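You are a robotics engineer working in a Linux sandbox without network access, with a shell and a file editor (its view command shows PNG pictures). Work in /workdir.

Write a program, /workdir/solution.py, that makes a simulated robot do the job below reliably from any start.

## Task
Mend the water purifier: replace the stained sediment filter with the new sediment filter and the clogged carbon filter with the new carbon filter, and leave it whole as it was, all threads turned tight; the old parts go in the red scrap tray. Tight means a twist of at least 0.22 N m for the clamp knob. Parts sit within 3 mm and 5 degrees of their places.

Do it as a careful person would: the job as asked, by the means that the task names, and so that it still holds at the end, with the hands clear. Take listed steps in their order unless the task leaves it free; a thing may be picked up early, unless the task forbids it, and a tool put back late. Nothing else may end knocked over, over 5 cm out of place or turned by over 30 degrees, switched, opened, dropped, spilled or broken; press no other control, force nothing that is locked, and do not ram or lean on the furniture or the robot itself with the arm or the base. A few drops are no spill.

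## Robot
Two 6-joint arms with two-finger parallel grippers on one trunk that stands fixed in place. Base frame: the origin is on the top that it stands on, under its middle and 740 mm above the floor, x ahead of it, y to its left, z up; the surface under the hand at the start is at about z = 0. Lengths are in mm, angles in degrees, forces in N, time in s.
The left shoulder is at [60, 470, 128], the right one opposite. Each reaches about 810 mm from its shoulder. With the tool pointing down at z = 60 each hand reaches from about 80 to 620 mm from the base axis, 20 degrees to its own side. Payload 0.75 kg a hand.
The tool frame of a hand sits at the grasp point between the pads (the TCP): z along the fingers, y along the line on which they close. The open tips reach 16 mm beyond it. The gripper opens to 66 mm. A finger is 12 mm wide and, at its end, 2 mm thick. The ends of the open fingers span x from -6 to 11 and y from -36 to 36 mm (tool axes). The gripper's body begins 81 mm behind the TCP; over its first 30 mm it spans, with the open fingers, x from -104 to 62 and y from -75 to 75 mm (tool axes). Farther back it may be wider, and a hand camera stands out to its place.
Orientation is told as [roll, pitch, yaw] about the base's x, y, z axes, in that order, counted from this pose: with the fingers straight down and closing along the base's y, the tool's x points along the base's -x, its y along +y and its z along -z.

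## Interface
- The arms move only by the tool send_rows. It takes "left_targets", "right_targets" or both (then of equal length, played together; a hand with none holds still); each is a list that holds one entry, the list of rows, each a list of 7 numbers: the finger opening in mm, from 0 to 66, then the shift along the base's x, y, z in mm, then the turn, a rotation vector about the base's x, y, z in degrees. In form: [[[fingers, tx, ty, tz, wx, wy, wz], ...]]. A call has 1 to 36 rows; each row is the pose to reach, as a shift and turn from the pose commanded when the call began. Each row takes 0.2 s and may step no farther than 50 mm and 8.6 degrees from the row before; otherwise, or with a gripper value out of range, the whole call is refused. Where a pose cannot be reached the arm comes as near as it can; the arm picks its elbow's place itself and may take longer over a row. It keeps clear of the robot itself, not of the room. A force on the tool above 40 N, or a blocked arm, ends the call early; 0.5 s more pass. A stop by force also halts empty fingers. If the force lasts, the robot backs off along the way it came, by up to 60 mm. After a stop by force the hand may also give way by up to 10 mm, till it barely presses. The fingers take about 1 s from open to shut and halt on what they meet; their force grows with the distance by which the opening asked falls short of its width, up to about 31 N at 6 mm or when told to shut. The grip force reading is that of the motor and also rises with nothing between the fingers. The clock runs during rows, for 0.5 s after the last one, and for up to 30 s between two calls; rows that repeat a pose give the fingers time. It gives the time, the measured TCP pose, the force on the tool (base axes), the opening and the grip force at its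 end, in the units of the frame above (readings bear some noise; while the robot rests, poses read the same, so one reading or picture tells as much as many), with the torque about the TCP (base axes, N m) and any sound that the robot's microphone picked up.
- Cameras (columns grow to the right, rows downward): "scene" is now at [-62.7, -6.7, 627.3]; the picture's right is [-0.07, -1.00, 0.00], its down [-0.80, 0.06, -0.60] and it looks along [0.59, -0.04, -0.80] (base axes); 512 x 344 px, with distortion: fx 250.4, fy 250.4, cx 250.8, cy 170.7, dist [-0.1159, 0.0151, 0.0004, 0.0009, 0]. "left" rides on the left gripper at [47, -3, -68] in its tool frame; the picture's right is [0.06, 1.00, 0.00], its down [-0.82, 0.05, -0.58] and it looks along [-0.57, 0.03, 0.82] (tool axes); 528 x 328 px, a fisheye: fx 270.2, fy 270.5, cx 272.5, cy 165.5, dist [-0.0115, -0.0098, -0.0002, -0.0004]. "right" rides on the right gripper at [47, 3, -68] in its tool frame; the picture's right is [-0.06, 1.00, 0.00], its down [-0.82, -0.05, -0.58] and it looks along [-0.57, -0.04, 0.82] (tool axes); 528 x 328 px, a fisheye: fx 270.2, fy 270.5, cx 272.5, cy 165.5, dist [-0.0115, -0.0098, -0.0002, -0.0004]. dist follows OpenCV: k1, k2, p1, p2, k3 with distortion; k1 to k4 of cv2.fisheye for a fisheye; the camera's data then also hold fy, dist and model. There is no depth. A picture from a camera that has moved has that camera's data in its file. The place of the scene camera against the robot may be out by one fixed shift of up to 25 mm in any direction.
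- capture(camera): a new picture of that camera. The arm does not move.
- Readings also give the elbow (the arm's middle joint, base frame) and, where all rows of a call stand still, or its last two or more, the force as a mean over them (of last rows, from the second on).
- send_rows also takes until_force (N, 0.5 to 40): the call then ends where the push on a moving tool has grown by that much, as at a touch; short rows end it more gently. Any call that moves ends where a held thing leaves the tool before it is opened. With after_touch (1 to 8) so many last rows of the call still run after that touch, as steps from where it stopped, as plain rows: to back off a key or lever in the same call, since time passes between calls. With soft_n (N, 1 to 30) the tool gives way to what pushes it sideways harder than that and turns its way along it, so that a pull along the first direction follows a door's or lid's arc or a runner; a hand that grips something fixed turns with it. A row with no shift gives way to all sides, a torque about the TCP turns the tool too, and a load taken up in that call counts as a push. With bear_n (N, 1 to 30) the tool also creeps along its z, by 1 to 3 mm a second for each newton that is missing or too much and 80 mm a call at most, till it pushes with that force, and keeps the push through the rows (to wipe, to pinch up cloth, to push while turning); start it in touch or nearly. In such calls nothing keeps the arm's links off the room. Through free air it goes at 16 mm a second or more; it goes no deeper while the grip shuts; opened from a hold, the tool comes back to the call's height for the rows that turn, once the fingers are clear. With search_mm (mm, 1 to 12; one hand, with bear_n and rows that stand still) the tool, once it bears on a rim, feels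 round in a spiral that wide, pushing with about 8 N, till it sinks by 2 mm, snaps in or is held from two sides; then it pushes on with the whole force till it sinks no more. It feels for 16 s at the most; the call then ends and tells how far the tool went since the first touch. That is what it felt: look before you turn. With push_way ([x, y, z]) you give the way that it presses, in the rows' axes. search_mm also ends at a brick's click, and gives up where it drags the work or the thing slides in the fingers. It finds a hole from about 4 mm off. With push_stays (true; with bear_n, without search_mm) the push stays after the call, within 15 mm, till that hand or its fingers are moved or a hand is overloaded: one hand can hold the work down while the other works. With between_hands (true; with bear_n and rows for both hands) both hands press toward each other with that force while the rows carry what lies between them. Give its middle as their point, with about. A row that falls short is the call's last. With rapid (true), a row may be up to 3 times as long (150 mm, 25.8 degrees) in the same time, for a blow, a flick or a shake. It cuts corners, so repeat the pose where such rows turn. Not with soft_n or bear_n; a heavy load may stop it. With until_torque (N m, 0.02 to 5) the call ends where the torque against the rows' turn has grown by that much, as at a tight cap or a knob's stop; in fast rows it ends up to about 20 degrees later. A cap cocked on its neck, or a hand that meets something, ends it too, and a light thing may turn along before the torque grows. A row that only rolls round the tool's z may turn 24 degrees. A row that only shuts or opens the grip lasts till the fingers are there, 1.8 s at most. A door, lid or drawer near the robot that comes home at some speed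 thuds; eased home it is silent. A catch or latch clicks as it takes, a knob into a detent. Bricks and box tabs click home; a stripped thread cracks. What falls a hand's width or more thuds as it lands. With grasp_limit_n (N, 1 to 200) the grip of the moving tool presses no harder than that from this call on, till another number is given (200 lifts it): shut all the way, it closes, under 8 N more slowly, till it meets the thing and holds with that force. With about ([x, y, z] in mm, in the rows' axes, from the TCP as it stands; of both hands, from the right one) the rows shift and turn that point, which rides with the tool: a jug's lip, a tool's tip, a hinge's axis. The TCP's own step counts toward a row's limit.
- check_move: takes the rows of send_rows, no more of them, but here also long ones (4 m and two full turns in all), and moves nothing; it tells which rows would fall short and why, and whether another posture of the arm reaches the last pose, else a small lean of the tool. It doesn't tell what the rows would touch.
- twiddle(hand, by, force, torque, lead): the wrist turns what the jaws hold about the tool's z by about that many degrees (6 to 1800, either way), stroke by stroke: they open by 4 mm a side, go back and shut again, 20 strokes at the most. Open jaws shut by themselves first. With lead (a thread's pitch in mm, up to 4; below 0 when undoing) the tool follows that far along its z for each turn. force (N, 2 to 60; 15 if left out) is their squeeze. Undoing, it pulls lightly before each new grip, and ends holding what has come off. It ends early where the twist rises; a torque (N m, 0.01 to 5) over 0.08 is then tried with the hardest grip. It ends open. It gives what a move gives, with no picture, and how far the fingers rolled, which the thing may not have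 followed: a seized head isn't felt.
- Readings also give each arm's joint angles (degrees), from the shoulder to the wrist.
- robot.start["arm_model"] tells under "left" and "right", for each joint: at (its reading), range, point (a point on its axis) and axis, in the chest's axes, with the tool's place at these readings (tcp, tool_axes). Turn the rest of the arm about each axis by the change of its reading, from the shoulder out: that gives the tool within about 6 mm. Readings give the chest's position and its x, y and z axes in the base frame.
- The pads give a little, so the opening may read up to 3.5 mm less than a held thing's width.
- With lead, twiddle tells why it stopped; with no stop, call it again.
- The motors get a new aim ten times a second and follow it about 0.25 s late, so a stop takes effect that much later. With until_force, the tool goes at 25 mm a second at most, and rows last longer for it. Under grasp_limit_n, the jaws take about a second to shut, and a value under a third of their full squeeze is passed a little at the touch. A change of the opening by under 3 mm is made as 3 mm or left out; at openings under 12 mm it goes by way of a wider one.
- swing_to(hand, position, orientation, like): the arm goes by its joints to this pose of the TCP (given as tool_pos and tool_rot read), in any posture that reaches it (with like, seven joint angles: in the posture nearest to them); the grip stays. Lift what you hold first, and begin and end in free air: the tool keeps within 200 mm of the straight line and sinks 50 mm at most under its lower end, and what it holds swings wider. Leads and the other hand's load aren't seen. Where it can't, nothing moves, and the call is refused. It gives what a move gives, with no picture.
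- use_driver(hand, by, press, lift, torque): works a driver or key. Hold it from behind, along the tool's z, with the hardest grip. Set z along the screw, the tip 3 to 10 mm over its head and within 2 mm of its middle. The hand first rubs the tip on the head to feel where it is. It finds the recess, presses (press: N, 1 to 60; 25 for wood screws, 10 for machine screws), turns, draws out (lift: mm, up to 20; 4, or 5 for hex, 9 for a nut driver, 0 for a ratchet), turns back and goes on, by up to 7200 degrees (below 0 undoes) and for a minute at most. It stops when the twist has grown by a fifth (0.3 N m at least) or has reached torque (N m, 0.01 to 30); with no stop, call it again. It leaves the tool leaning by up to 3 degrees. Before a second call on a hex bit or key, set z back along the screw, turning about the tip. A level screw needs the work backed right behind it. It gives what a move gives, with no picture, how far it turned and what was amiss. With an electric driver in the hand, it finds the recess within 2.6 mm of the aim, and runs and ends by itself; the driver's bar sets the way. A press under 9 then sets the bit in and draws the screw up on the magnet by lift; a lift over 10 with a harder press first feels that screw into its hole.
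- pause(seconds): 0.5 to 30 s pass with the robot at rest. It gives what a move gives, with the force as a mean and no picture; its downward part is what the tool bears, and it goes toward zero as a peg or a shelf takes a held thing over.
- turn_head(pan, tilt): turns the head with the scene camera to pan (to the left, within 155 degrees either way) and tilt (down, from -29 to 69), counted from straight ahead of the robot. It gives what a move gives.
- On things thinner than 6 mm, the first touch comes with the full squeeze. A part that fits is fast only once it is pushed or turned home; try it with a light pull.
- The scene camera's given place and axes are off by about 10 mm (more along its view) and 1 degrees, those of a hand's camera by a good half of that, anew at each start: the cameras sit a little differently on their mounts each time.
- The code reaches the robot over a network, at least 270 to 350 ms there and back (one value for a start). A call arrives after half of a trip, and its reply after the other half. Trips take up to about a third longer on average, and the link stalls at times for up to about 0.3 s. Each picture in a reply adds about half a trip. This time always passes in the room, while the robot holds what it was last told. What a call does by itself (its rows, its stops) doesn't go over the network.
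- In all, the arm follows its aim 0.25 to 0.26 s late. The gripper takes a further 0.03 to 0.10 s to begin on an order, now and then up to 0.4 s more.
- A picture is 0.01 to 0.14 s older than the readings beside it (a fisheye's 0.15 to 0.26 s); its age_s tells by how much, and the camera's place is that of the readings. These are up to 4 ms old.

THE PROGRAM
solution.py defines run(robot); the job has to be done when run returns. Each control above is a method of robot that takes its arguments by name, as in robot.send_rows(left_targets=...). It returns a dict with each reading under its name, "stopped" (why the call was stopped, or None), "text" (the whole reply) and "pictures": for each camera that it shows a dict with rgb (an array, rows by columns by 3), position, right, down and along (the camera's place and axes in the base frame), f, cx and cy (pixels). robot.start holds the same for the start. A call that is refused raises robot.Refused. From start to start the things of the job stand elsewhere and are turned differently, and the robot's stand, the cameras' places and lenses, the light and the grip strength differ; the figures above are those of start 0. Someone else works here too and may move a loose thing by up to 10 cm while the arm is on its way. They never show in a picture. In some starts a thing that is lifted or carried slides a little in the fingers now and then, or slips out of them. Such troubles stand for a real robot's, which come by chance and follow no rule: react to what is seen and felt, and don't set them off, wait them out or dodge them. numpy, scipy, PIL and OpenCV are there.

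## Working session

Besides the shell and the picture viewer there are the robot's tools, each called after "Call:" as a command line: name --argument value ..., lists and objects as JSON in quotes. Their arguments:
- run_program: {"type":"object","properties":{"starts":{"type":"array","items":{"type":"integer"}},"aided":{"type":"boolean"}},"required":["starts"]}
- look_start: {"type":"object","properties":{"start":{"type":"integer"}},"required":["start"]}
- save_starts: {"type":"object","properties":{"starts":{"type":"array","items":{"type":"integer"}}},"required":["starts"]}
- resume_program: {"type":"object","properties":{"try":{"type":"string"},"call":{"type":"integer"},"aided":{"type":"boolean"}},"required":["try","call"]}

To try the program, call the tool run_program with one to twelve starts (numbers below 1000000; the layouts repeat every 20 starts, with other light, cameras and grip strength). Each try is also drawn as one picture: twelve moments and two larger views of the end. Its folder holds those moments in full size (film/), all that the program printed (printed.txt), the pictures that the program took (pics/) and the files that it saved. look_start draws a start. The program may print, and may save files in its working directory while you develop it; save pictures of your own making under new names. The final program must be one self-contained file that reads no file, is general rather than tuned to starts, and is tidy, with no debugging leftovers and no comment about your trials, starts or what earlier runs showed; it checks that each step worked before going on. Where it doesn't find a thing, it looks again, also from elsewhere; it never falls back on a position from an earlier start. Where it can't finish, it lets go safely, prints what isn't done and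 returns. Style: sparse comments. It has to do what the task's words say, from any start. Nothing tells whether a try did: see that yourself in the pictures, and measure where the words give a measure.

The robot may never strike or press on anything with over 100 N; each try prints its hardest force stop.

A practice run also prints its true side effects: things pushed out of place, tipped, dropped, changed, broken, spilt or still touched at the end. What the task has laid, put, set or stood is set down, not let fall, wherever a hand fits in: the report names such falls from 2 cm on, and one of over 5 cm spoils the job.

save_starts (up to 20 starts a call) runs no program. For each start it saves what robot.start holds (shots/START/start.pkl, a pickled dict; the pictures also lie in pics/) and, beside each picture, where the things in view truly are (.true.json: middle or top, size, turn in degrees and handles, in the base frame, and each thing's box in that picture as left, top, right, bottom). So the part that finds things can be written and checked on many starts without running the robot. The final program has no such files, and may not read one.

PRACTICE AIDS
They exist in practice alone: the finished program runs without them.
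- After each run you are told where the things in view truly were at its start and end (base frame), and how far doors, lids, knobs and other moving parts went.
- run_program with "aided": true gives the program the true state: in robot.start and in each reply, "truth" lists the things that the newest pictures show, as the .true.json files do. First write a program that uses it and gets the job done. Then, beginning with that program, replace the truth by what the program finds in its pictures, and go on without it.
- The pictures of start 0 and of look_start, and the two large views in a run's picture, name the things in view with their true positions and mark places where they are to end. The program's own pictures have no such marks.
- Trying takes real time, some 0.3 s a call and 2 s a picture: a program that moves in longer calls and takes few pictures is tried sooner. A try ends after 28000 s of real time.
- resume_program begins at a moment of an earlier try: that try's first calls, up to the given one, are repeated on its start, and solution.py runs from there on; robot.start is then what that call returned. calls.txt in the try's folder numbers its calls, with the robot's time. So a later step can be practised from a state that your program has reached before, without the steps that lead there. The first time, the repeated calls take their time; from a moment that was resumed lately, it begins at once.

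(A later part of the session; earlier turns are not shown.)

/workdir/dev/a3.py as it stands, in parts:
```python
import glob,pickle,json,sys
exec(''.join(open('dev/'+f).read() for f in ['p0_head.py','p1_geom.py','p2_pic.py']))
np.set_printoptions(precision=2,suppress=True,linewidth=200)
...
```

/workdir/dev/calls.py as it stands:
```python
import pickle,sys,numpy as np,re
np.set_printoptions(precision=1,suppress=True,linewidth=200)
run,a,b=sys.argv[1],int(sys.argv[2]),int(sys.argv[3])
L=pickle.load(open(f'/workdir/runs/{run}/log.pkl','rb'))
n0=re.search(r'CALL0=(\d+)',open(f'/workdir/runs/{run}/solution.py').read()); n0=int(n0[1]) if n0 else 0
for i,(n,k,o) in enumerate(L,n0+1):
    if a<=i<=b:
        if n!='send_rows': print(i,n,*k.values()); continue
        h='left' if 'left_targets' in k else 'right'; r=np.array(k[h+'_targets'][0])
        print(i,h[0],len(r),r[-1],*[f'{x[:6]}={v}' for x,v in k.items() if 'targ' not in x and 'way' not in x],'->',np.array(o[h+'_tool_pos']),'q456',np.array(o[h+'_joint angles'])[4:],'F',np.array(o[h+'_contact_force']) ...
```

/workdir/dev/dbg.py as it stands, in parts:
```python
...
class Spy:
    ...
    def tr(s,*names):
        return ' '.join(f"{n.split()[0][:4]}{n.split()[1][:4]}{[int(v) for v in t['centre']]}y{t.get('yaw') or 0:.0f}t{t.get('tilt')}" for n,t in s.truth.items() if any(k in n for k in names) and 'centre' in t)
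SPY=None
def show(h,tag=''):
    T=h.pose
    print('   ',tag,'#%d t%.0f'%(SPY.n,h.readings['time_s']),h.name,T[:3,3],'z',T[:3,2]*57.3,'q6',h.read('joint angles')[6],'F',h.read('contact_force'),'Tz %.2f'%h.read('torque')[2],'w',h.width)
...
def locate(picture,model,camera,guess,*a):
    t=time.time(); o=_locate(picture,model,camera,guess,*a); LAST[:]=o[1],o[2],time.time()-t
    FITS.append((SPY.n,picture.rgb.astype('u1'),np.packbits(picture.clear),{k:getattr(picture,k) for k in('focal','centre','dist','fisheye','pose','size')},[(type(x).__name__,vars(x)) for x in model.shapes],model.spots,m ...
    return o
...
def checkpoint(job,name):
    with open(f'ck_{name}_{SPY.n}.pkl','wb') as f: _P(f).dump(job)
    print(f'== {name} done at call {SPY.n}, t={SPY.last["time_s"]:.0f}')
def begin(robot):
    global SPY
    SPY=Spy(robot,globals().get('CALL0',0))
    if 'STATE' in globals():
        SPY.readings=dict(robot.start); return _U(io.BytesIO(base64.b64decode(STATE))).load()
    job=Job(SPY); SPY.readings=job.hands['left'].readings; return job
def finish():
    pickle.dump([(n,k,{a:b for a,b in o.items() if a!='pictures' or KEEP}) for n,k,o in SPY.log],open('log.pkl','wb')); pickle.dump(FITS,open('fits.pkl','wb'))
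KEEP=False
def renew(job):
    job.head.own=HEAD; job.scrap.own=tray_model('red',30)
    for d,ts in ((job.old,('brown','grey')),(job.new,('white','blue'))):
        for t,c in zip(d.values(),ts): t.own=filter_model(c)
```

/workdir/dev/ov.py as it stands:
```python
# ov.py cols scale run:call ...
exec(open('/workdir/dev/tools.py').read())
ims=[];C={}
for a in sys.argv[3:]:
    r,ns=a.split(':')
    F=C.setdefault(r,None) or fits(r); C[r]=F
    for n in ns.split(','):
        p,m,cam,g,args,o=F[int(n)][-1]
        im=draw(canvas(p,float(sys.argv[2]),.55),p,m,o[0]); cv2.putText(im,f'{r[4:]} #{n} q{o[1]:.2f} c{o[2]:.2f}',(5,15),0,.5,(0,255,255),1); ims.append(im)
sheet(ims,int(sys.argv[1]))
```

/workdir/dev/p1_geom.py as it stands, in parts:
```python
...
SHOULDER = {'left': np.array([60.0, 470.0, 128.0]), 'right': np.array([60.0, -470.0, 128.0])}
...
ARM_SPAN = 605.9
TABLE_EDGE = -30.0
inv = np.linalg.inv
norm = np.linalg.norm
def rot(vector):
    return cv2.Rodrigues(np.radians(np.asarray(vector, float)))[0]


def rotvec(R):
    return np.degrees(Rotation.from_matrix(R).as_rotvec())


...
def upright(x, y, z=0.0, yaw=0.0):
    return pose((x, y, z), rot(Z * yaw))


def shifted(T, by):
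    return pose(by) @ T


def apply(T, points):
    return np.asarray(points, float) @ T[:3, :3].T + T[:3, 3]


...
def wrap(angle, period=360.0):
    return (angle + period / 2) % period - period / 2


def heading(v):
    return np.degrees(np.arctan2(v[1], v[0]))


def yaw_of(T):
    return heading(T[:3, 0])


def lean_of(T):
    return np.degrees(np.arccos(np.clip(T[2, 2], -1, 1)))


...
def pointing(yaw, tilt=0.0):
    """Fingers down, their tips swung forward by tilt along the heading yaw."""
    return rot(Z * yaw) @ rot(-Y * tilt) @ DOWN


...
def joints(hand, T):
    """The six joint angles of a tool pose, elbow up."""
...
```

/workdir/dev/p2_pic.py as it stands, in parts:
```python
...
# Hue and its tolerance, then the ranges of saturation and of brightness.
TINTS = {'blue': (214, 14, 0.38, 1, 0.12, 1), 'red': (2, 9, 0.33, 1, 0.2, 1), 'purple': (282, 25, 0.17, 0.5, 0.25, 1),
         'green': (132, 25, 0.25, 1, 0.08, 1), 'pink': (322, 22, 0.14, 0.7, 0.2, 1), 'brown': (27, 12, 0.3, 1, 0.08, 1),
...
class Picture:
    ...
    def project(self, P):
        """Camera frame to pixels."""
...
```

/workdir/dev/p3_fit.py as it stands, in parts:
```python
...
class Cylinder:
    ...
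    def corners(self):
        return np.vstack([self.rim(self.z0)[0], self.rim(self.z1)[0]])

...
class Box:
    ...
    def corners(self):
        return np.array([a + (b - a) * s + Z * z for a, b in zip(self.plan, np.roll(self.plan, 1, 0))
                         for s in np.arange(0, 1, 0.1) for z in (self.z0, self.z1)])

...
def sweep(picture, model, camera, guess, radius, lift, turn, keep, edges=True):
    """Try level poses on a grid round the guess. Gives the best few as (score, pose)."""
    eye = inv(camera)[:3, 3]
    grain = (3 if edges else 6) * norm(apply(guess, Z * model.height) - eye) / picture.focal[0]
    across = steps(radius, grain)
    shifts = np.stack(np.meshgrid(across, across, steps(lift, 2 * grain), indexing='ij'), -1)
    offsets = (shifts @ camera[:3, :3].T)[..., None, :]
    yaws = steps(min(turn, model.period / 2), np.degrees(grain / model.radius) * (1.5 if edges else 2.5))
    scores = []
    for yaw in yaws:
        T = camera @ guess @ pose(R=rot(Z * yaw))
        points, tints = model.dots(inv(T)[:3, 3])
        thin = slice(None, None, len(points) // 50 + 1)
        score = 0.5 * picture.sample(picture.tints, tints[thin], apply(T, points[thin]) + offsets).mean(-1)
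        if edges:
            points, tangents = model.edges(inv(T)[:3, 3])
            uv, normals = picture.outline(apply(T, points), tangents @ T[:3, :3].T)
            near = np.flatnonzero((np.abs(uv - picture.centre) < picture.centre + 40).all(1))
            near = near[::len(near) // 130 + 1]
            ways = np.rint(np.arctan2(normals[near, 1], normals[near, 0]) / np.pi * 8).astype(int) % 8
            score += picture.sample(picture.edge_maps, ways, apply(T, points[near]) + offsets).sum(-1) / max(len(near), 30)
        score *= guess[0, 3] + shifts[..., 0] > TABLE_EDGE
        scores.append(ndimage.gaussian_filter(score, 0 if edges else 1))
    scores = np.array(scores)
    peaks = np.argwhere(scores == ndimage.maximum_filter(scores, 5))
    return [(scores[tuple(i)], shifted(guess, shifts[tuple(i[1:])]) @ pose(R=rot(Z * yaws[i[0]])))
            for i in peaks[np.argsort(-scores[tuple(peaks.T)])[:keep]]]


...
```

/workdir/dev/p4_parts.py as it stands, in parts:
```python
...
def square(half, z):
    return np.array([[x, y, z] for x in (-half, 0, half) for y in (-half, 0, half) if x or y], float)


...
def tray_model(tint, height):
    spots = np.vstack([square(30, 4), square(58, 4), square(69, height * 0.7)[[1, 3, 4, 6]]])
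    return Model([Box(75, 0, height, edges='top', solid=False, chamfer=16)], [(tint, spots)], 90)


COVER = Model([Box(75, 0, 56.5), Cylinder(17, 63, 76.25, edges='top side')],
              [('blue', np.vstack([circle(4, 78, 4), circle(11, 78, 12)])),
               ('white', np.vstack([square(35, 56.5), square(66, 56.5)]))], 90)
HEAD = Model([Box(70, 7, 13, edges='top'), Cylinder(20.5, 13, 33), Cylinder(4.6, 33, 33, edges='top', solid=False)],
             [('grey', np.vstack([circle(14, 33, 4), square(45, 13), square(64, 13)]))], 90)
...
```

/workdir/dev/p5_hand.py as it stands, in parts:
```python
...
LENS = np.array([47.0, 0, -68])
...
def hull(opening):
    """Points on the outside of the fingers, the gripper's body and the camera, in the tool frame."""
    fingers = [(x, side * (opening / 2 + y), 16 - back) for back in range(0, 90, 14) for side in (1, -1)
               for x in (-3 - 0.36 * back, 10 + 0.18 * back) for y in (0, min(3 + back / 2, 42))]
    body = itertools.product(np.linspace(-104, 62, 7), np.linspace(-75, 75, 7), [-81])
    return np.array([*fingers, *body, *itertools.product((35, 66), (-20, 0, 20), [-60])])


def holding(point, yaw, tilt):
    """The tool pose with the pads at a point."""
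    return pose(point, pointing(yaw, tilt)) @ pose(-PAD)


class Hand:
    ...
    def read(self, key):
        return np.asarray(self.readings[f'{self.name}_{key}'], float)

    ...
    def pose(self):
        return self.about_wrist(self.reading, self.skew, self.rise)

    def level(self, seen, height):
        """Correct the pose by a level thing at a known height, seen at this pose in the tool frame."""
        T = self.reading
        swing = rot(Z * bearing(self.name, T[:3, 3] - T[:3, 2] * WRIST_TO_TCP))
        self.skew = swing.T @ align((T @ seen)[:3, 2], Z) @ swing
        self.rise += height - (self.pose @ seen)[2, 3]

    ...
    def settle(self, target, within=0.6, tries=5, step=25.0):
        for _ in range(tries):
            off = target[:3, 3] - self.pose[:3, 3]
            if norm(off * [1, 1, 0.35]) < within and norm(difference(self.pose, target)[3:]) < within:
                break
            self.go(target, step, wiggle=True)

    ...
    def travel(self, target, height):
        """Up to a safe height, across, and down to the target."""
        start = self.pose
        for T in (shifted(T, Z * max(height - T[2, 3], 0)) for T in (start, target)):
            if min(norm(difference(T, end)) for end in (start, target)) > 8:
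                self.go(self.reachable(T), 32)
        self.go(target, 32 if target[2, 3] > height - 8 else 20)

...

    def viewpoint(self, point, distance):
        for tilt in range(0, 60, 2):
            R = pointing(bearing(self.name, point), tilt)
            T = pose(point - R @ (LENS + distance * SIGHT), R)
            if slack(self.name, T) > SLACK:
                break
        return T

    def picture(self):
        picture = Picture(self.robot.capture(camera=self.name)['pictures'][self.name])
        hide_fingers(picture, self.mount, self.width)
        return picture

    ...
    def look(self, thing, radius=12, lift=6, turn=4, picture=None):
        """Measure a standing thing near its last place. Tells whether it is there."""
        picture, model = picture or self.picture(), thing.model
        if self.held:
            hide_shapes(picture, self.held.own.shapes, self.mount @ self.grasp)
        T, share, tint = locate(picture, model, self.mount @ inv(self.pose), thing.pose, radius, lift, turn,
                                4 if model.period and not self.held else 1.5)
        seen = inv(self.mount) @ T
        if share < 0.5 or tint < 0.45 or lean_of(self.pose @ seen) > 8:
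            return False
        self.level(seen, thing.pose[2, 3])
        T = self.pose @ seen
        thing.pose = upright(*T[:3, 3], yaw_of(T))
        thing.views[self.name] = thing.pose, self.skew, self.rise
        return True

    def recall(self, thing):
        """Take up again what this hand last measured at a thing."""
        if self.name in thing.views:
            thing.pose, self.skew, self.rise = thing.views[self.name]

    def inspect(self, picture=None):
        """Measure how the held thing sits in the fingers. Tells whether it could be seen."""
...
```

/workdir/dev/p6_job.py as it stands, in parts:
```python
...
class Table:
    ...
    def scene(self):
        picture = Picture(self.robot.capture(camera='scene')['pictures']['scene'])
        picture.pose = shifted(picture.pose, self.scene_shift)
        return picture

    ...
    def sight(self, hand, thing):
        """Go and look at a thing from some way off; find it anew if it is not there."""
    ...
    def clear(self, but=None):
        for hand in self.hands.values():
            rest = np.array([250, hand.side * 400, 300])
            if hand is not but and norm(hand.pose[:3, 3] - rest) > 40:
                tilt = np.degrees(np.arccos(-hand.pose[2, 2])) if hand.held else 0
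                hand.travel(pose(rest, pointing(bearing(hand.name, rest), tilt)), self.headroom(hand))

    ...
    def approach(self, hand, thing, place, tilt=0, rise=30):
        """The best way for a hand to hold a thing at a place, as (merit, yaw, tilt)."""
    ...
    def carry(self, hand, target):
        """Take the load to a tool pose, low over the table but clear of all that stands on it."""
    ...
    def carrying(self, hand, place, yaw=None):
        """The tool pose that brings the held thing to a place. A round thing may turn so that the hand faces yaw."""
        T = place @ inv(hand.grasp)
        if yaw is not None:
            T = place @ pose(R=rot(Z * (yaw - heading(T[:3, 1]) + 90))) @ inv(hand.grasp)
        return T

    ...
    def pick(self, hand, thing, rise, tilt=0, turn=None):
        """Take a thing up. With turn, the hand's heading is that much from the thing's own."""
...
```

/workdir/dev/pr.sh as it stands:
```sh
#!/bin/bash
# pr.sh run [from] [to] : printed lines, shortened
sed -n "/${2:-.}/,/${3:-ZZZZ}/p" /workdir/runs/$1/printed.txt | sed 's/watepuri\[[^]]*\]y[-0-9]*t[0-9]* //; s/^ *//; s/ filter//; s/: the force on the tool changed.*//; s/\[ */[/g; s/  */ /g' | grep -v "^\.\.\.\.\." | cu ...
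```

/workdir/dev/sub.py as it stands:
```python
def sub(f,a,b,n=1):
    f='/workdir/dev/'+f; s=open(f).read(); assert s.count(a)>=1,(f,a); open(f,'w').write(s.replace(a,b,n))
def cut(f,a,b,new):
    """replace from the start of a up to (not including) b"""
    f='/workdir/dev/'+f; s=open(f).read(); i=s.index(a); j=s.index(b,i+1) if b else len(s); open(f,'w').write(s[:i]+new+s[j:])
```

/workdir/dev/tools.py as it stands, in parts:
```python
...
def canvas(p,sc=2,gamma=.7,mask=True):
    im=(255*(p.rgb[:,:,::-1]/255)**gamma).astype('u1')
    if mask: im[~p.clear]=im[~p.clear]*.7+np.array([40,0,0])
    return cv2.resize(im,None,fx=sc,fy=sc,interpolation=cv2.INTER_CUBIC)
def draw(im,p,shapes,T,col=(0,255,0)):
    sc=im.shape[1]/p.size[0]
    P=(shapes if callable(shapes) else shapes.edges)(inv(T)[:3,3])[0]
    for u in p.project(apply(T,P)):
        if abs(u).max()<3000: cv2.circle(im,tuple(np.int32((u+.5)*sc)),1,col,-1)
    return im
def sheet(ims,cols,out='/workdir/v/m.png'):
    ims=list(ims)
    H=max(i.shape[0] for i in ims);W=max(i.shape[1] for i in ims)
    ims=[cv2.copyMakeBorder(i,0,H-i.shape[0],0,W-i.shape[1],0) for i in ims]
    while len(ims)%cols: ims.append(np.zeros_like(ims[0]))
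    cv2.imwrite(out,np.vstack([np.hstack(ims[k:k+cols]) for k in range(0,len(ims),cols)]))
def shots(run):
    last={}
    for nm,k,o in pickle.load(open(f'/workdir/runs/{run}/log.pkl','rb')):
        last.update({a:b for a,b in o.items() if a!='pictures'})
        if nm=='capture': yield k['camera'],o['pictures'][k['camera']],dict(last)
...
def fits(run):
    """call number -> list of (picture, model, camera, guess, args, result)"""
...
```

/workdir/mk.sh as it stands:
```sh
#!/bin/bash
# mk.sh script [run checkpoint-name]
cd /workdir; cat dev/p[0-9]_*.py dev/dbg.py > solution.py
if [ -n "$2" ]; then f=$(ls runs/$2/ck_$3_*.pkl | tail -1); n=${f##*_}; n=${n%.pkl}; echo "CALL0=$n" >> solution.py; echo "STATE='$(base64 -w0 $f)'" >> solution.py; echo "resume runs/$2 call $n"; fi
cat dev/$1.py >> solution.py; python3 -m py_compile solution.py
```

```bash
cd /workdir; grep -m3 spot runs/027_start12/printed.txt | cut -c1-120; dev/pr.sh 027_start13 "== trouble" | tail -12 | cut -c1-150; python3 dev/ov.py 3 1 027_start10:174,188 027_start15:174,184 027_start12:4 027_start13:276; python3 - <<'E'
import pickle
s=pickle.load(open('/workdir/shots/0/start.pkl','rb'))
print([j['range'] for j in s['arm_model']['left']['joints']] if 'joints' in s['arm_model']['left'] else s['arm_model']['left'])
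E
```

```text
      spot #5 purifier ok q0.62 c0.50 1.5s [706.8 165.4   0. ] y13 watepuri[221, -52, 83]y-75t0 puricove[214, -25, 164]y
      spot #9 purifier ok q0.57 c0.56 1.0s [695.   83.6   0. ] y-3 watepuri[221, -52, 83]y-75t0 puricove[214, -25, 164]y
      spot #13 purifier ok q0.62 c0.50 0.7s [706.4 165.2   0. ] y13 watepuri[221, -52, 83]y-75t0 puricove[214, -25, 164]
look #270 l purifier ok q0.71 c0.84 2.6s [222.2 27.7] y-132.9 d [-0.9 -0.1] skew [0.2 -2.3] rise 2.2 filthead[138, 351, 17]y-171t0
look #273 l head FAIL q0.23 c0.56 2.8s [188.1 271.2] y-79.3 d [0. 0.] skew [0.4 -0.9] rise 0.6 filthead[138, 351, 17]y-171t0
spot #276 head ok q0.86 c1.00 0.8s [145.1 348.8 0. ] y-81 filthead[138, 351, 17]y-171t0
look #279 l head ok q0.86 c0.86 1.3s [139.7 356.6] y-80.9 d [-5.4 7.8] skew [0.3 -0.8] rise 0.7 filthead[138, 351, 17]y-171t0
look #281 l head ok q0.76 c1.00 1.6s [144. 353.6] y-80.5 d [4.3 -2.9] skew [0.6 -1.6] rise -1.1 filthead[138, 351, 17]y-171t0
look #285 l head ok q0.76 c1.00 0.3s [144.4 353.6] y-80.5 d [0.4 -0.1] skew [0.7 -1.6] rise -0.6 filthead[138, 351, 17]y-171t0
look #289 l head ok q0.76 c1.00 0.2s [143.8 353.6] y-80.4 d [-0.6 0.1] skew [0.6 -1.6] rise -0.7 filthead[138, 351, 17]y-171t0
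look #293 l head ok q0.76 c1.00 0.2s [143.4 353.6] y-80.4 d [-0.3 -0. ] skew [0.6 -1.5] rise -0.7 filthead[138, 351, 17]y-171t0
look #297 l head ok q0.74 c1.00 0.2s [143.1 353.7] y-80.4 d [-0.3 0.1] skew [0.5 -1.5] rise -0.7 filthead[138, 351, 17]y-171t0
TROUBLE put the head back the left hand does not get to the filter head
== trouble9 done at call 297, t=788
newsedi[215, 83, 76]y103t0 newcarb[163, 28, 76]y-98t0 membfilt[218, -24, 76]y-134t0 minefilt[270, 31, 76]y-134t0 filthead[138, 351, 17]y-171t0 puricov
{'at': [0.22, -19.09, 0.0, 91.11, -0.1, 109.01, 0.27], 'range': [[-175.0, 175.0], [-104.0, 70.0], [0.0, 0.0], [2.0, 178.0], [-175.0, 175.0], [-105.0, 126.0], [-175.0, 175.0]], 'point': [[60.0, 470.0, -48.0], [60.0, 470.0, 0.0], [60.0, 470.0, 0.0], [18.2, 470.2, 303.0], [208.4, 469.4, 364.7], [303.5, 469.0, 395.6], [301.6, 469.2, 290.9]], 'axis': [[0.0, 0.0, -1.0], [0.0039, 1.0, 0.0], [0.0, 0.0, 0.0], [0.0039, 1.0, 0.0], [-0.9512, 0.0037, -0.3087], [0.0033, 1.0, 0.0017], [0.018, -0.0018, 0.9998]], 'slides': [False, False, False, False, False, False, False], 'tcp': [300.0, 469.4, 195.9], 'tool_axes': [[-0.9999, -0.0022, 0.0172], [-0.0022, 1.0, 0.0018], [-0.0172, 0.0018, -0.9999]]}Traceback (most recent call last):
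  File "/workdir/dev/ov.py", line 8, in <module>
    p,m,cam,g,args,o=F[int(n)][-1]
                     ~^^^^^^^^
KeyError: 4
```

```bash
cd /workdir; python3 dev/ov.py 3 1 027_start10:174,188 027_start15:174,184 027_start12:5 027_start13:276;  python3 dev/calls.py 027_start13 282 284 | cut -c1-420; python3 - <<'E'
import pickle
L=pickle.load(open('/workdir/runs/027_start13/log.pkl','rb'))
print(L[283][2]['text'][:900])
E
```

```text
282 l 24 [ 60.    0.4  -0.2 -64.2   0.4   0.5  -0.5] -> [137.7 354.7  97.7] q456 [  0.4  70.9 -52.2] F [ 1.  -0.4  3.6] T0.06 w 59.8  ["left hand out of reach, approached as far as the arm can: row 2 (row 2: the arm would meet the robot's body; short by 7.0 mm and 0.0 degrees)", "left joints allow a turn about the tool's z of: [0.0, -80.0]"]
283 l 24 [ 60.    0.6  -0.2 -61.5   0.4   0.5  -0.5] -> [137.6 354.8  97.5] q456 [  0.4  70.9 -52.2] F [0.9 0.3 2.8] T0.08 w 59.8  ["left hand out of reach, approached as far as the arm can: row 1 (row 1: the arm would meet the robot's body; short by 4.0 mm and 0.0 degrees)", "left joints allow a turn about the tool's z of: [0.0, -80.0]"]
284 l 23 [ 60.    0.7  -0.3 -61.3   0.4   0.4  -0.4] -> [137.9 354.6  93.1] q456 [  0.4  69.8 -52.3] F [ 1.4 -0.2  2.1] T0.04 w 59.8  ["left hand out of reach, approached as far as the arm can: row 2 (row 2: the arm would meet the robot's body; short by 5.0 mm and 0.0 degrees)", "left joints allow a turn about the tool's z of: [0.0, -80.0]"]
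time_s: 775.8
left_tool_pos: [137.9, 354.6, 93.1]
left_tool_rot: [-1.0, 0.2, -107.5]
left_contact_force: [1.4, -0.2, 2.1]
left_torque: [0.05, 0.07, 0.04]
left_gripper_width: 59.8
left_grasp_force: 0.0
left_joint angles: [55.4, -37.9, 0.0, 149.1, 0.4, 69.8, -52.3]
left_elbow: [-17.9, 582.8, 401.0]
left hand out of reach, approached as far as the arm can: row 2 (row 2: the arm would meet the robot's body; short by 5.0 mm and 0.0 degrees)
right_tool_pos: [252.0, -397.2, 309.7]
right_tool_rot: [0.9, -2.1, 19.8]
right_contact_force: [-0.7, -0.1, 0.1]
right_torque: [0.02, 0.03, 0.02]
right_gripper_width: 63.9
right_grasp_force: 0.1
right_joint angles: [19.9, -28.1, 0.0, 100.9, 0.9, 105.1, 0.3]
right_elbow: [-23.0, -500.1, 421.1]
left joints allow a turn about the tool's z of: [0.0, -80.0]
chest position: [0.2, 0.2, 127.9]
chest axes: [[1.0, 0.0, 0.0], [0.0, 1.0, 0.0], [0.0, 0.0, 1.0]]
head pan
```

View /workdir/v/m.png

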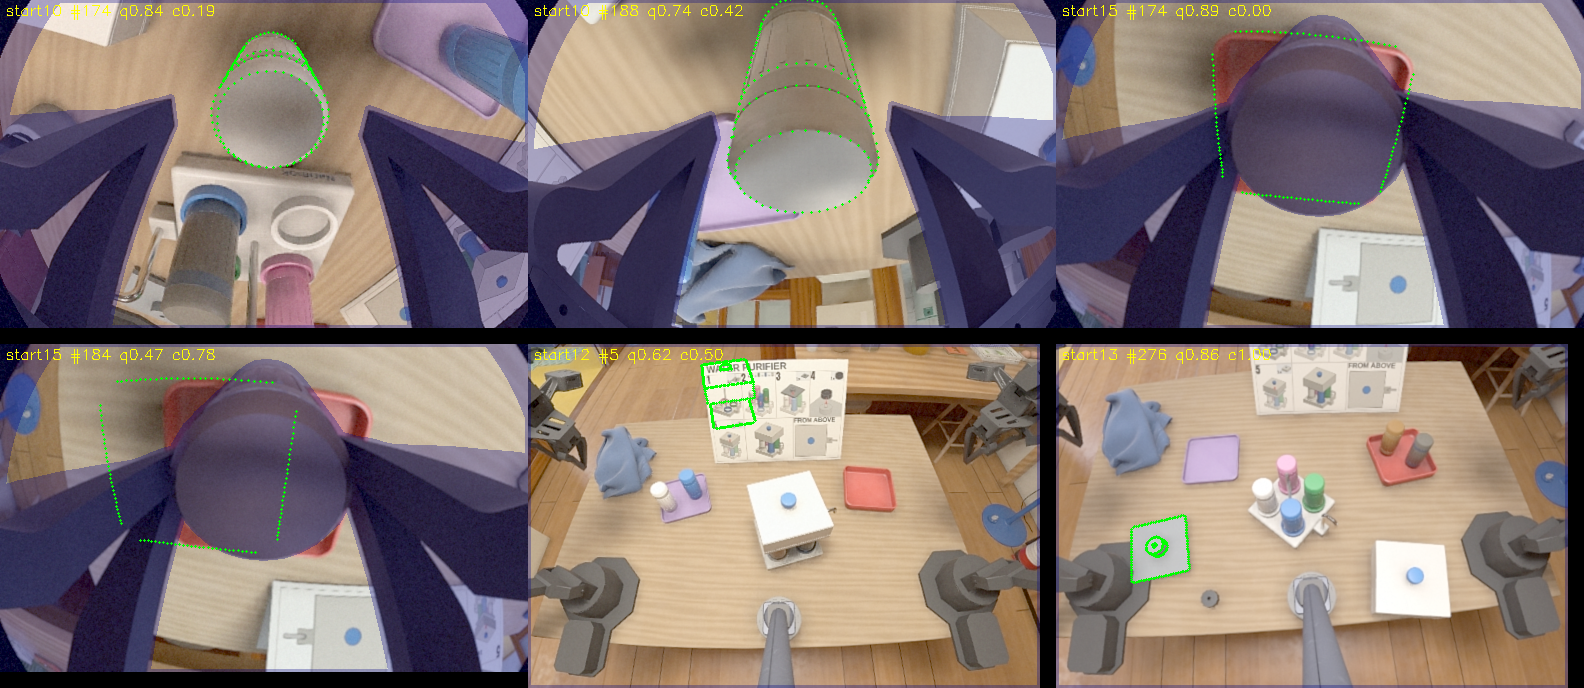

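```bash
cd /workdir; cat > /tmp/k.py <<'E'
exec(open('/workdir/dev/tools.py').read())
for f in ('p5_hand',): exec(open(f'/workdir/dev/{f}.py').read())
for reach in (400,430,480,550,620):
  for tilt,al,dist in ((35,15,320),(40,15,330),(30,18,300)):
    P=SHOULDER['left']*[1,1,0]+rot(Z*-60)@X*reach+Z*130
    R=pointing(-60,tilt); T=pose(P-R@(LENS+dist*(rot(-Y*al)@Z)),R)
    pts=apply(T,hull(66)); d=norm((pts-P)[:,:2],axis=1)
    print(reach,tilt,dist,joints('left',T).round(),'tcp',int(norm((T[:3,3]-P)[:2])),int(T[2,3]),'nearest',int(d.min()),int(pts[d.argmin(),2]))
E
python3 /tmp/k.py
cat > dev/e19.py <<'E'
def run(robot):
    job=begin(robot)
    try:
        h=job.hands['left']; job.clear()
        def test(T):
            now=h.reading; rows=[[66,*(S[:3,3]-now[:3,3]),*rotvec(S[:3,:3]@h.aim.T)] for S in (shifted(T,Z*120),T)]
            r=job.robot.check_move(left_targets=[np.round(rows,2).tolist()]); return r
        first=True
        for z in (10,70):
          for tilt in (0,-15,-30):
            for turn in (0,45,90):
                s=''
                for rad in (100,120,140,160,180,200):
                    r=test(holding(np.array([60,470,z])+rot(Z*-60)@X*rad,-60+turn,tilt))
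                    if first: print({k:v for k,v in r.items() if k!='pictures'})
                    s+='x' if 'short' in r['text'] and 'would' in r['text'] else '.'
                    if first and rad==200: print(r['text'])
                    first=False
                print(z,tilt,turn,s)
        print(r['text'])
    finally: finish()
E
./mk.sh e19 027_start17 s11
```

```text
400 35 320 [-60. -45. 118.  -0.  72.  -0.] tcp 167 306 nearest 128 432
400 40 330 [-60. -53. 125.  -0.  68.   0.] tcp 190 297 nearest 163 426
400 30 300 [-60. -39. 115.  -0.  73.   0.] tcp 148 295 nearest 98 417
430 35 320 [-60. -39. 115.  -0.  69.  -0.] tcp 167 306 nearest 128 432
430 40 330 [-60. -47. 123.  -0.  64.   0.] tcp 190 297 nearest 163 426
430 30 300 [-60. -33. 112.  -0.  71.   0.] tcp 148 295 nearest 98 417
480 35 320 [-60. -30. 110.   0.  65.  -0.] tcp 167 306 nearest 128 432
480 40 330 [-60. -37. 118.   0.  59.  -0.] tcp 190 297 nearest 163 426
480 30 300 [-60. -24. 106.   0.  68.  -0.] tcp 148 295 nearest 98 417
550 35 320 [-60. -17. 100.  -0.  62.   0.] tcp 167 306 nearest 128 432
550 40 330 [-60. -24. 109.  -0.  55.   0.] tcp 190 297 nearest 163 426
550 30 300 [-60. -11.  94.  -0.  67.   0.] tcp 148 295 nearest 98 417
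620 35 320 [-60.  -4.  86.  -0.  63.  -0.] tcp 167 306 nearest 128 432
620 40 330 [-60. -11.  98.  -0.  53.   0.] tcp 190 297 nearest 163 426
620 30 300 [-60.   3.  79.  -0.  68.   0.] tcp 148 295 nearest 98 417
resume runs/027_start17 call 366
```

Call:
resume_program --try "runs/027_start17" --call 366 --aided true

```text
start 17: the program ran to its end; ended at 1073 s after 109 calls; force stops 0; side effects: none; picture: runs/028_start17/film.png
truly, at the start (base frame, mm): water purifier middle [301.0, -95.0, 83.0], turned -90.0 degrees; new sediment filter middle [331.0, 284.0, 54.0], turned -81.0 degrees; new carbon filter middle [342.0, 213.0, 54.0], turned -81.0 degrees; mineral filter middle [340.0, -29.0, 76.0], turned -90.0 degrees; purifier cover middle [301.0, -67.0, 164.0], turned -90.0 degrees; stained sediment filter middle [264.0, -29.0, 76.0], turned -90.0 degrees; clogged carbon filter middle [263.0, -105.0, 76.0], turned -90.0 degrees; scrap top [348.0, -320.0, 4.0], turned -97.0 degrees; red scrap tray middle [348.0, -320.0, 15.0], turned -97.0 degrees; purifier leaflet middle [554.0, -107.0, 133.0], turned -90.0 degrees; purple spares tray middle [337.0, 248.0, 7.0], turned -81.0 degrees
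truly, at the end (base frame, mm): water purifier middle [301.0, -95.0, 83.0], turned -90.0 degrees; new sediment filter middle [263.0, -28.0, 76.0], turned -98.0 degrees; new carbon filter middle [263.0, -104.0, 76.0], turned -107.0 degrees; mineral filter middle [340.0, -29.0, 76.0], turned -90.0 degrees; filter head middle [301.0, -67.0, 135.0], turned -91.0 degrees; purifier cover middle [19.0, 210.0, 39.0], turned -101.0 degrees; clamp knob middle [302.0, -67.0, 162.0], turned 180.0 degrees; stained sediment filter middle [378.0, -293.0, 54.0], turned 159.0 degrees; clogged carbon filter middle [316.0, -341.0, 54.0], turned -151.0 degrees; scrap top [348.0, -320.0, 4.0], turned -97.0 degrees; red scrap tray middle [348.0, -320.0, 15.0], turned -97.0 degrees; purple spares tray middle [337.0, 248.0, 7.0], turned -81.0 degrees; blue shorts middle [461.0, 478.0, 34.0], its own corners (two of the hem, then the upper outer ends) [[471.0, 524.0, 1.0], [342.0, 515.0, 1.0], [343.0, 410.0, 6.0], [491.0, 385.0, 2.0]], the middle of its top edge [385.0, 458.0, 1.0], 18% lying open
{'stopped': None, 'text': "left hand would fall short: row 2 (row 2: the arm would meet the robot's body; short by 81.0 mm and 0.0 degrees; no clear posture reaches the last pose from here)", 'left hand would fall short': "row 2 (row 2: the arm would meet the robot's body; short by 81.0 mm and 0.0 degrees; no clear posture reaches the last pose from here)", 'truth': [{'name': 'water purifier', 'centre': [301.0, -95.0, 83.0], 'size': [207.0, 152.0, 166.0], 'yaw': -90.0, 'tilt': 0, 'foot_top_z': [0.0, 166.0]}, {'name': 'new sediment filter', 'centre': [263.0, -28.0, 76.0], 'size': [44.0, 44.0, 100.0], 'yaw': -98.0, 'tilt': 0, 'foot_top_z': [26.0, 126.0]}, {'name': 'new carbon filter', 'centre': [263.0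, -104.0, 76.0], 'size': [44.0, 44.0, 100.0], 'yaw': -107.0, 'tilt': 0, 'foot_top_z': [26.0, 126.0]}, {'name': 'mineral filter', 'centre': [340.0, -29.0, 76.0], 'size': [44.0, 44.0, 100.0], 'yaw': -90.0, 'tilt': 0, 'foot_top_z': [26.0, 126.0]}, {'name': 'purifier cover', 'centre': [19.0, 210.0, 39.0], 'size': [150.0, 150.0, 78.0], 'yaw': -101.0, 'tilt': 0, 'foot_top_z': [0.0, 78.0]}, {'name': 'stained sediment filter', 'centre': [378.0, -293.0, 54.0], 'size': [44.0, 44.0, 100.0], 'yaw': 159.0, 'tilt': 0, 'foot_top_z': [4.0, 104.0]}, {'name': 'clogged carbon filter', 'centre': [316.0, -341.0, 54.0], 'size': [44.0, 44.0, 100.0], 'yaw': -151.0, 'tilt': 0, 'foot_top_z': [4.0, 104.0]}, {'name': 'scrap', 'top': [348.0, -320.0, 4.0], 'size': [142.0, 142.0], 'yaw': -97.0}, {'name': 'red scrap tray', 'centre': [348.0, -320.0, 15.0], 'size': [150.0, 150.0, 30.0], 'yaw': -97.0, 'tilt': 0, 'foot_top_z': [0.0, 30.0]}, {'name': 'purple spares tray', 'centre': [337.0, 248.0, 7.0], 'size': [150.0, 150.0, 13.0], 'yaw': -81.0, 'tilt': 0, 'foot_top_z': [0.0, 13.0]}, {'name': 'blue shorts', 'centre': [461.0, 478.0, 34.0], 'corners': [[566.0, 423.0, 1.0], [535.0, 571.0, 34.0], [312.0, 516.0, 2.0], [337.0, 397.0, 3.0]], 'top_z': 115.0, 'own_corners': [[471.0, 524.0, 1.0], [342.0, 515.0, 1.0], [343.0, 410.0, 6.0], [491.0, 385.0, 2.0]], 'lies_open': 0.18, 'neck': [385.0, 458.0, 1.0]}]}
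10 0 0 xx....
10 0 45 xxxx..
10 0 90 xxxx..
10 -15 0 xx....
10 -15 45 xxx...
10 -15 90 xxxx..
10 -30 0 x.....
10 -30 45 xxx...
10 -30 90 xxxx..
70 0 0 xx....
70 0 45 xxx...
70 0 90 xxx...
70 -15 0 x.....
70 -15 45 xxx...
70 -15 90 xxx...
70 -30 0 x.....
70 -30 45 xxx...
70 -30 90 xxx...
every row is in reach
```

```bash
cd /workdir; cat > /tmp/s.py <<'E'
exec(open('/workdir/dev/sub.py').read())
sub('p4_parts.py',"Box(70, 7, 13, edges='top')","Box(70, 7, 13, edges='top foot')")
sub('p4_parts.py',"square(69, height * 0.7)[[1, 3, 4, 6]]])","Box(70, 0, height - 3).corners()[1::2]])")
sub('p2_pic.py',"(214, 14, 0.38, 1, 0.12, 1)","(214, 14, 0.3, 1, 0.12, 1)")
sub('p1_geom.py',"TABLE_EDGE = -30.0\n","WORK_AREA = np.array([-30.0, -480]), np.array([570.0, 480])\n")
sub('p3_fit.py',"        score *= guess[0, 3] + shifts[..., 0] > TABLE_EDGE\n","        score *= inside\n")
sub('p3_fit.py',"    offsets = (shifts @","    places = guess[:2, 3] + shifts[..., :2]\n    inside = ((places > WORK_AREA[0]) & (places < WORK_AREA[1])).all(-1)\n    offsets = (shifts @")
cut('p5_hand.py',"        if share < 0.5 or tint < 0.45","    def recall",'''        found = share > (0.5 if tint > 0.45 else 0.68) and lean_of(self.pose @ seen) < 8
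        if found:
            self.adopt(thing, seen)
        return found

    def adopt(self, thing, seen):
        """Note where a standing thing is, given its pose in the tool frame."""
        self.level(seen, thing.pose[2, 3])
        T = self.pose @ seen
        thing.pose = upright(*T[:3, 3], yaw_of(T))
        thing.views[self.name] = thing.pose, self.skew, self.rise

''')
sub('p5_hand.py',"""    def viewpoint(self, point, distance):
        for tilt in range(0, 60, 2):""","""    def viewpoint(self, point, distance, least=0):
        for tilt in range(least, 60, 2):""")
E
python3 /tmp/s.py; cat > dev/e20.py <<'E'
def run(robot):
    job=begin(robot)
    try:
        renew(job); P=job.purifier; hand,w=job.far,job.near
        job.sight(hand,P); seat=job.seats[job.cover]
        _, yaw, tilt = job.approach(hand, job.cover, shifted(P.pose @ seat, Z * 55), rise=12)
        job.pick(hand, job.cover, 22, tilt, yaw - yaw_of(P.pose @ seat)); hand.inspect()
        w.recall(P); w.travel(w.viewpoint(apply(P.pose,Z*100),350,36),300); w.look(P,25,12,6); job.scene()
        hand.recall(P)
        turn = heading((job.carrying(hand, P.pose @ seat))[:3, 1]) - 90 - yaw
        seat = seat @ pose(R=rot(-Z * 90 * np.round(wrap(turn) / 90)))
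        at = lambda by: job.carrying(hand, P.pose @ shifted(seat, by))
        job.carry(hand, at(Z * 69)); checkpoint(job,'hover')
        for z in (69,45,25):
            hand.settle(at(Z*z),1,2,step=8); w.picture(); print(SPY.n,SPY.tr('cover','head')); job.scene(); show(hand)
    finally: finish()
E
sed -i 's/^KEEP=False/KEEP=True/' dev/dbg.py; ./mk.sh e20 027_start17 s11
```

```text
resume runs/027_start17 call 366
```

Call:
resume_program --try "runs/027_start17" --call 366 --aided true

```text
start 17: the program ran to its end; ended at 1110 s after 33 calls; force stops 0; side effects: wp cover is still touched; picture: runs/029_start17/film.png
truly, at the start (base frame, mm): water purifier middle [301.0, -95.0, 83.0], turned -90.0 degrees; new sediment filter middle [331.0, 284.0, 54.0], turned -81.0 degrees; new carbon filter middle [342.0, 213.0, 54.0], turned -81.0 degrees; mineral filter middle [340.0, -29.0, 76.0], turned -90.0 degrees; purifier cover middle [301.0, -67.0, 164.0], turned -90.0 degrees; stained sediment filter middle [264.0, -29.0, 76.0], turned -90.0 degrees; clogged carbon filter middle [263.0, -105.0, 76.0], turned -90.0 degrees; scrap top [348.0, -320.0, 4.0], turned -97.0 degrees; red scrap tray middle [348.0, -320.0, 15.0], turned -97.0 degrees; purifier leaflet middle [554.0, -107.0, 133.0], turned -90.0 degrees; purple spares tray middle [337.0, 248.0, 7.0], turned -81.0 degrees
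truly, at the end (base frame, mm): water purifier middle [301.0, -95.0, 83.0], turned -90.0 degrees; new sediment filter middle [263.0, -28.0, 76.0], turned -98.0 degrees; new carbon filter middle [263.0, -104.0, 76.0], turned -107.0 degrees; membrane filter middle [339.0, -105.0, 76.0], turned -90.0 degrees; mineral filter middle [340.0, -29.0, 76.0], turned -90.0 degrees; filter head middle [301.0, -67.0, 135.0], turned -91.0 degrees; purifier cover middle [295.0, -64.0, 196.0], turned -91.0 degrees; stained sediment filter middle [378.0, -293.0, 54.0], turned 159.0 degrees; clogged carbon filter middle [316.0, -341.0, 54.0], turned -151.0 degrees; scrap top [348.0, -320.0, 4.0], turned -97.0 degrees; purifier leaflet middle [554.0, -107.0, 133.0], turned -90.0 degrees; red scrap tray middle [348.0, -320.0, 15.0], turned -97.0 degrees; purple spares tray middle [337.0, 248.0, 7.0], turned -81.0 degrees
      look #369 l purifier ok q0.83 c0.97 2.1s [291.3 -59. ] y-91.9 d [-10.2   6. ] skew [0.3 2.4] rise -1.5 watepuri[301, -95, 83]y-90t0 filthead[301, -67, 135]y-91t0 clamknob[302, -67, 162]y180t0
      look #372 l cover ok q0.93 c1.00 1.7s [ 14.4 210. ] y-11.2 d [-2.9  3.6] skew [1.3 1.2] rise 0.2 puricove[19, 210, 39]y-101t0
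      look #374 l cover ok q0.89 c1.00 0.8s [ 17.  206.4] y-10.4 d [ 2.5 -3.7] skew [1.9 0.4] rise -2.6 puricove[19, 210, 39]y-101t0
      look #376 l cover ok q0.89 c1.00 1.1s [ 17.2 206.7] y-10.4 d [0.2 0.3] skew [1.8 0.6] rise -2.1 puricove[19, 210, 39]y-101t0
      look #379 l cover ok q0.77 c0.88 0.3s [ 17.5 206.5] y-10.5 d [ 0.4 -0.2] skew [1.7 0.6] rise -1.7 puricove[19, 210, 39]y-101t0
    close_in #379 t1065 left [ 15.8 208.9  80.9] z [  5.5 -22.5 -52.4] q6 46.6 F [-1.7 -2.  -0.1] Tz 0.06 w 53.8
    seize #380 t1068 left [ 16.3 208.9  81.2] z [  5.7 -22.5 -52.4] q6 46.5 F [-3.5 -1.8  0.5] Tz 0.10 w 32.7
    lift #381 t1070 left [ 17.3 212.5  97. ] z [  5.6 -21.7 -52.7] q6 43.6 F [-1.9 -0.8 -6.6] Tz 0.05 w 32.7
      inspect #382 cover ok [29.8 -0.1 75.2] axis [-23.3   0.4] at [ 17.8 210.5  16.2] y-10.3 puricove[20, 214, 55]y-101t1
      look #385 r purifier ok q0.65 c0.54 0.4s [307.6 -67.1] y-90.2 d [-3.  4.] skew [-2.4 -2.1] rise -10.4 watepuri[301, -95, 83]y-90t0 filthead[301, -67, 135]y-91t0 clamknob[302, -67, 162]y180t0
    carry #387 t1083 left [285.3 -62.9 267.2] z [  9.2 -21.1 -52.5] q6 -0.3 F [-4.9 12.3 -8.7] Tz 0.06 w 32.7
== hover done at call 387, t=1083
390 filthead[301, -67, 135]y-91t0 puricove[299, -64, 228]y-91t2
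     #391 t1090 left [292.4 -57.3 268. ] z [  9.4 -20.7 -52.6] q6 -1.0 F [  6.7 -14.9   4.7] Tz -0.08 w 32.7
394 filthead[301, -67, 135]y-91t0 puricove[297, -62, 220]y-91t3
     #395 t1099 left [290.1 -53.9 260.2] z [  9.7 -21.9 -52.1] q6 -1.0 F [ 1.3 -1.3 -0.4] Tz -0.01 w 32.7
398 filthead[301, -67, 135]y-91t0 puricove[295, -64, 196]y-91t3
     #399 t1109 left [288.2 -56.2 235.9] z [  9.2 -21.7 -52.2] q6 -0.9 F [-0.8 -0.3 -2.4] Tz 0.00 w 32.7
```

```bash
cd /workdir; cat > /tmp/k.py <<'E'
exec(open('/workdir/dev/tools.py').read())
F=fits('029_start17'); p,m,cam,g,args,o=F[385][-1]; body=o[0]
ims=[draw(canvas(p,1.5,.7),p,m,body)]
S=[s for s in shots('029_start17') if s[0]=='right']
for _,d,l in S[1:]:
    q=Picture(d); q.clear=p.clear
    t={x['name']:x for x in l['truth']}['purifier cover']
    guess=inv(cam)@body@pose(Z*(t['centre'][2]-39))
    T,s,c=locate(q,COVER,cam,guess,25,12,6,4); E=inv(body)@T
    print(s,c,E[:3,3],rotvec(E[:3,:3]),'centre',rot(Z*-90.4)@apply(E,Z*39)+[301,-67,0],t['centre'],t['tilt'])
    ims.append(draw(draw(canvas(q,1.5,.7),q,COVER,T),q,m,body,(0,0,255)))
sheet([ims[0],ims[1],ims[2],ims[3]],2)
E
python3 /tmp/k.py
```

```text
0.5963484999936487 0.71599805 [-10.92   7.18 188.02] [2.9  1.17 1.96] centre [306.29 -56.95 226.96] [299.0, -64.0, 228.0] 2
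0.5806751485847039 0.83653444 [-11.88   4.8  180.61] [ 3.59 -0.02  0.19] centre [303.44 -55.13 219.53] [297.0, -62.0, 220.0] 3
0.7612142056665498 0.84997356 [ -9.15  -2.81 155.71] [ 3.33  0.13 -0.37] centre [295.99 -57.9  194.64] [295.0, -64.0, 196.0] 3
```

View /workdir/v/m.png

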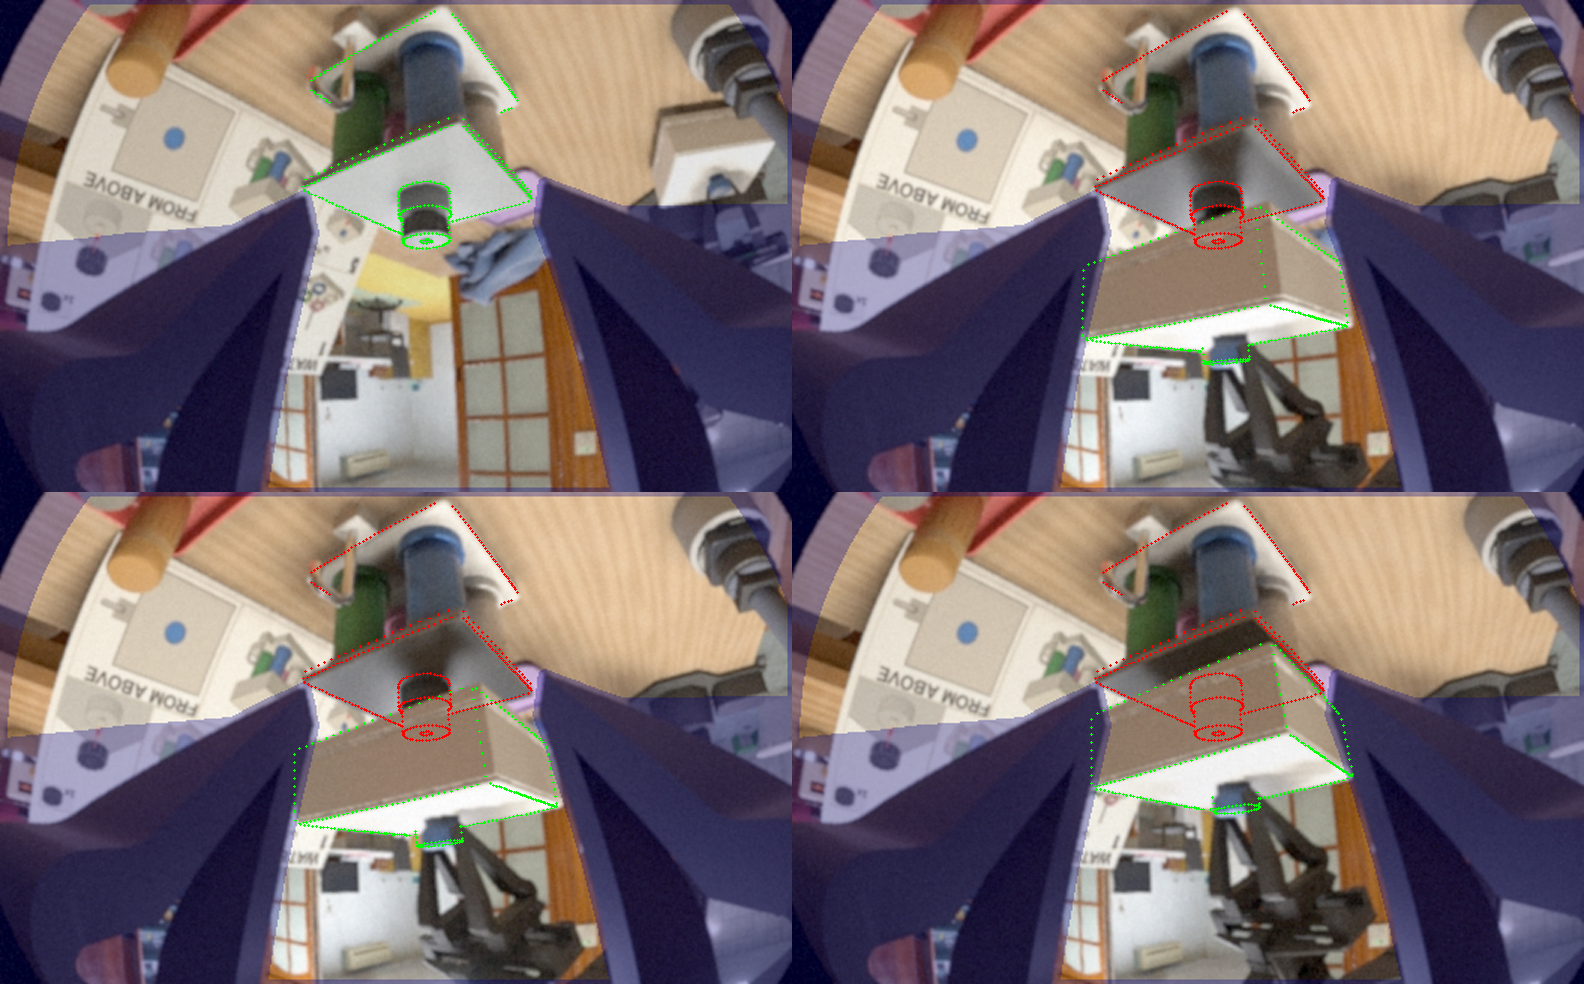

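```bash
cd /workdir; cat > /tmp/k.py <<'E'
exec(open('/workdir/dev/tools.py').read())
F=fits('029_start17'); _,m,_,_,_,_=F[385][-1]
S=[s for s in shots('029_start17') if s[0]=='scene']
p=Picture(S[0][1]); cam=inv(p.pose)
body,s,c=locate(p,m,cam,upright(301,-67,0,-90),40,30,6,1); print(s,c,(p.pose@body)[:3,3])
def crop(im,sc):
    u=(p.project(apply(body,Z*150))*sc).astype(int); return im[u[1]-250:u[1]+250,u[0]-250:u[0]+250]
ims=[crop(draw(canvas(p,4,.9),p,m,body),4)]
for _,d,l in S[1:]:
    q=Picture(d)
    t={x['name']:x for x in l['truth']}['purifier cover']
    guess=inv(cam)@body@pose(Z*(t['centre'][2]-39))
    T,s,c=locate(q,COVER,cam,guess,25,12,6,4); E=inv(body)@T
    eye=inv(body)[:3,3]; C=apply(E,Z*39); C2=eye+(C-eye)*(t['centre'][2]-eye[2])/(C[2]-eye[2])
    print(s,c,rotvec(E[:3,:3]),'centre',rot(Z*-90.4)@C+[301,-67,0],rot(Z*-90.4)@C2+[301,-67,0],t['centre'],t['tilt'])
    ims.append(crop(draw(canvas(q,4,.9),q,COVER,T),4))
sheet(ims,4)
E
python3 /tmp/k.py
```

```text
0.8215328706212486 1.0 [288.9  -65.8   -7.56]
0.7269258614561647 0.3467477 [4.18 1.63 0.49] centre [300.01 -64.64 223.63] [296.08 -63.95 228.  ] [299.0, -64.0, 228.0] 2
0.6024178726590187 0.34375 [ 3.28 -1.63  0.03] centre [297.54 -63.15 213.36] [291.78 -62.15 220.  ] [297.0, -62.0, 220.0] 3
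0.7091610802090352 0.347337 [3.56 0.03 0.12] centre [296.67 -64.39 191.07] [292.61 -63.68 196.  ] [295.0, -64.0, 196.0] 3
```

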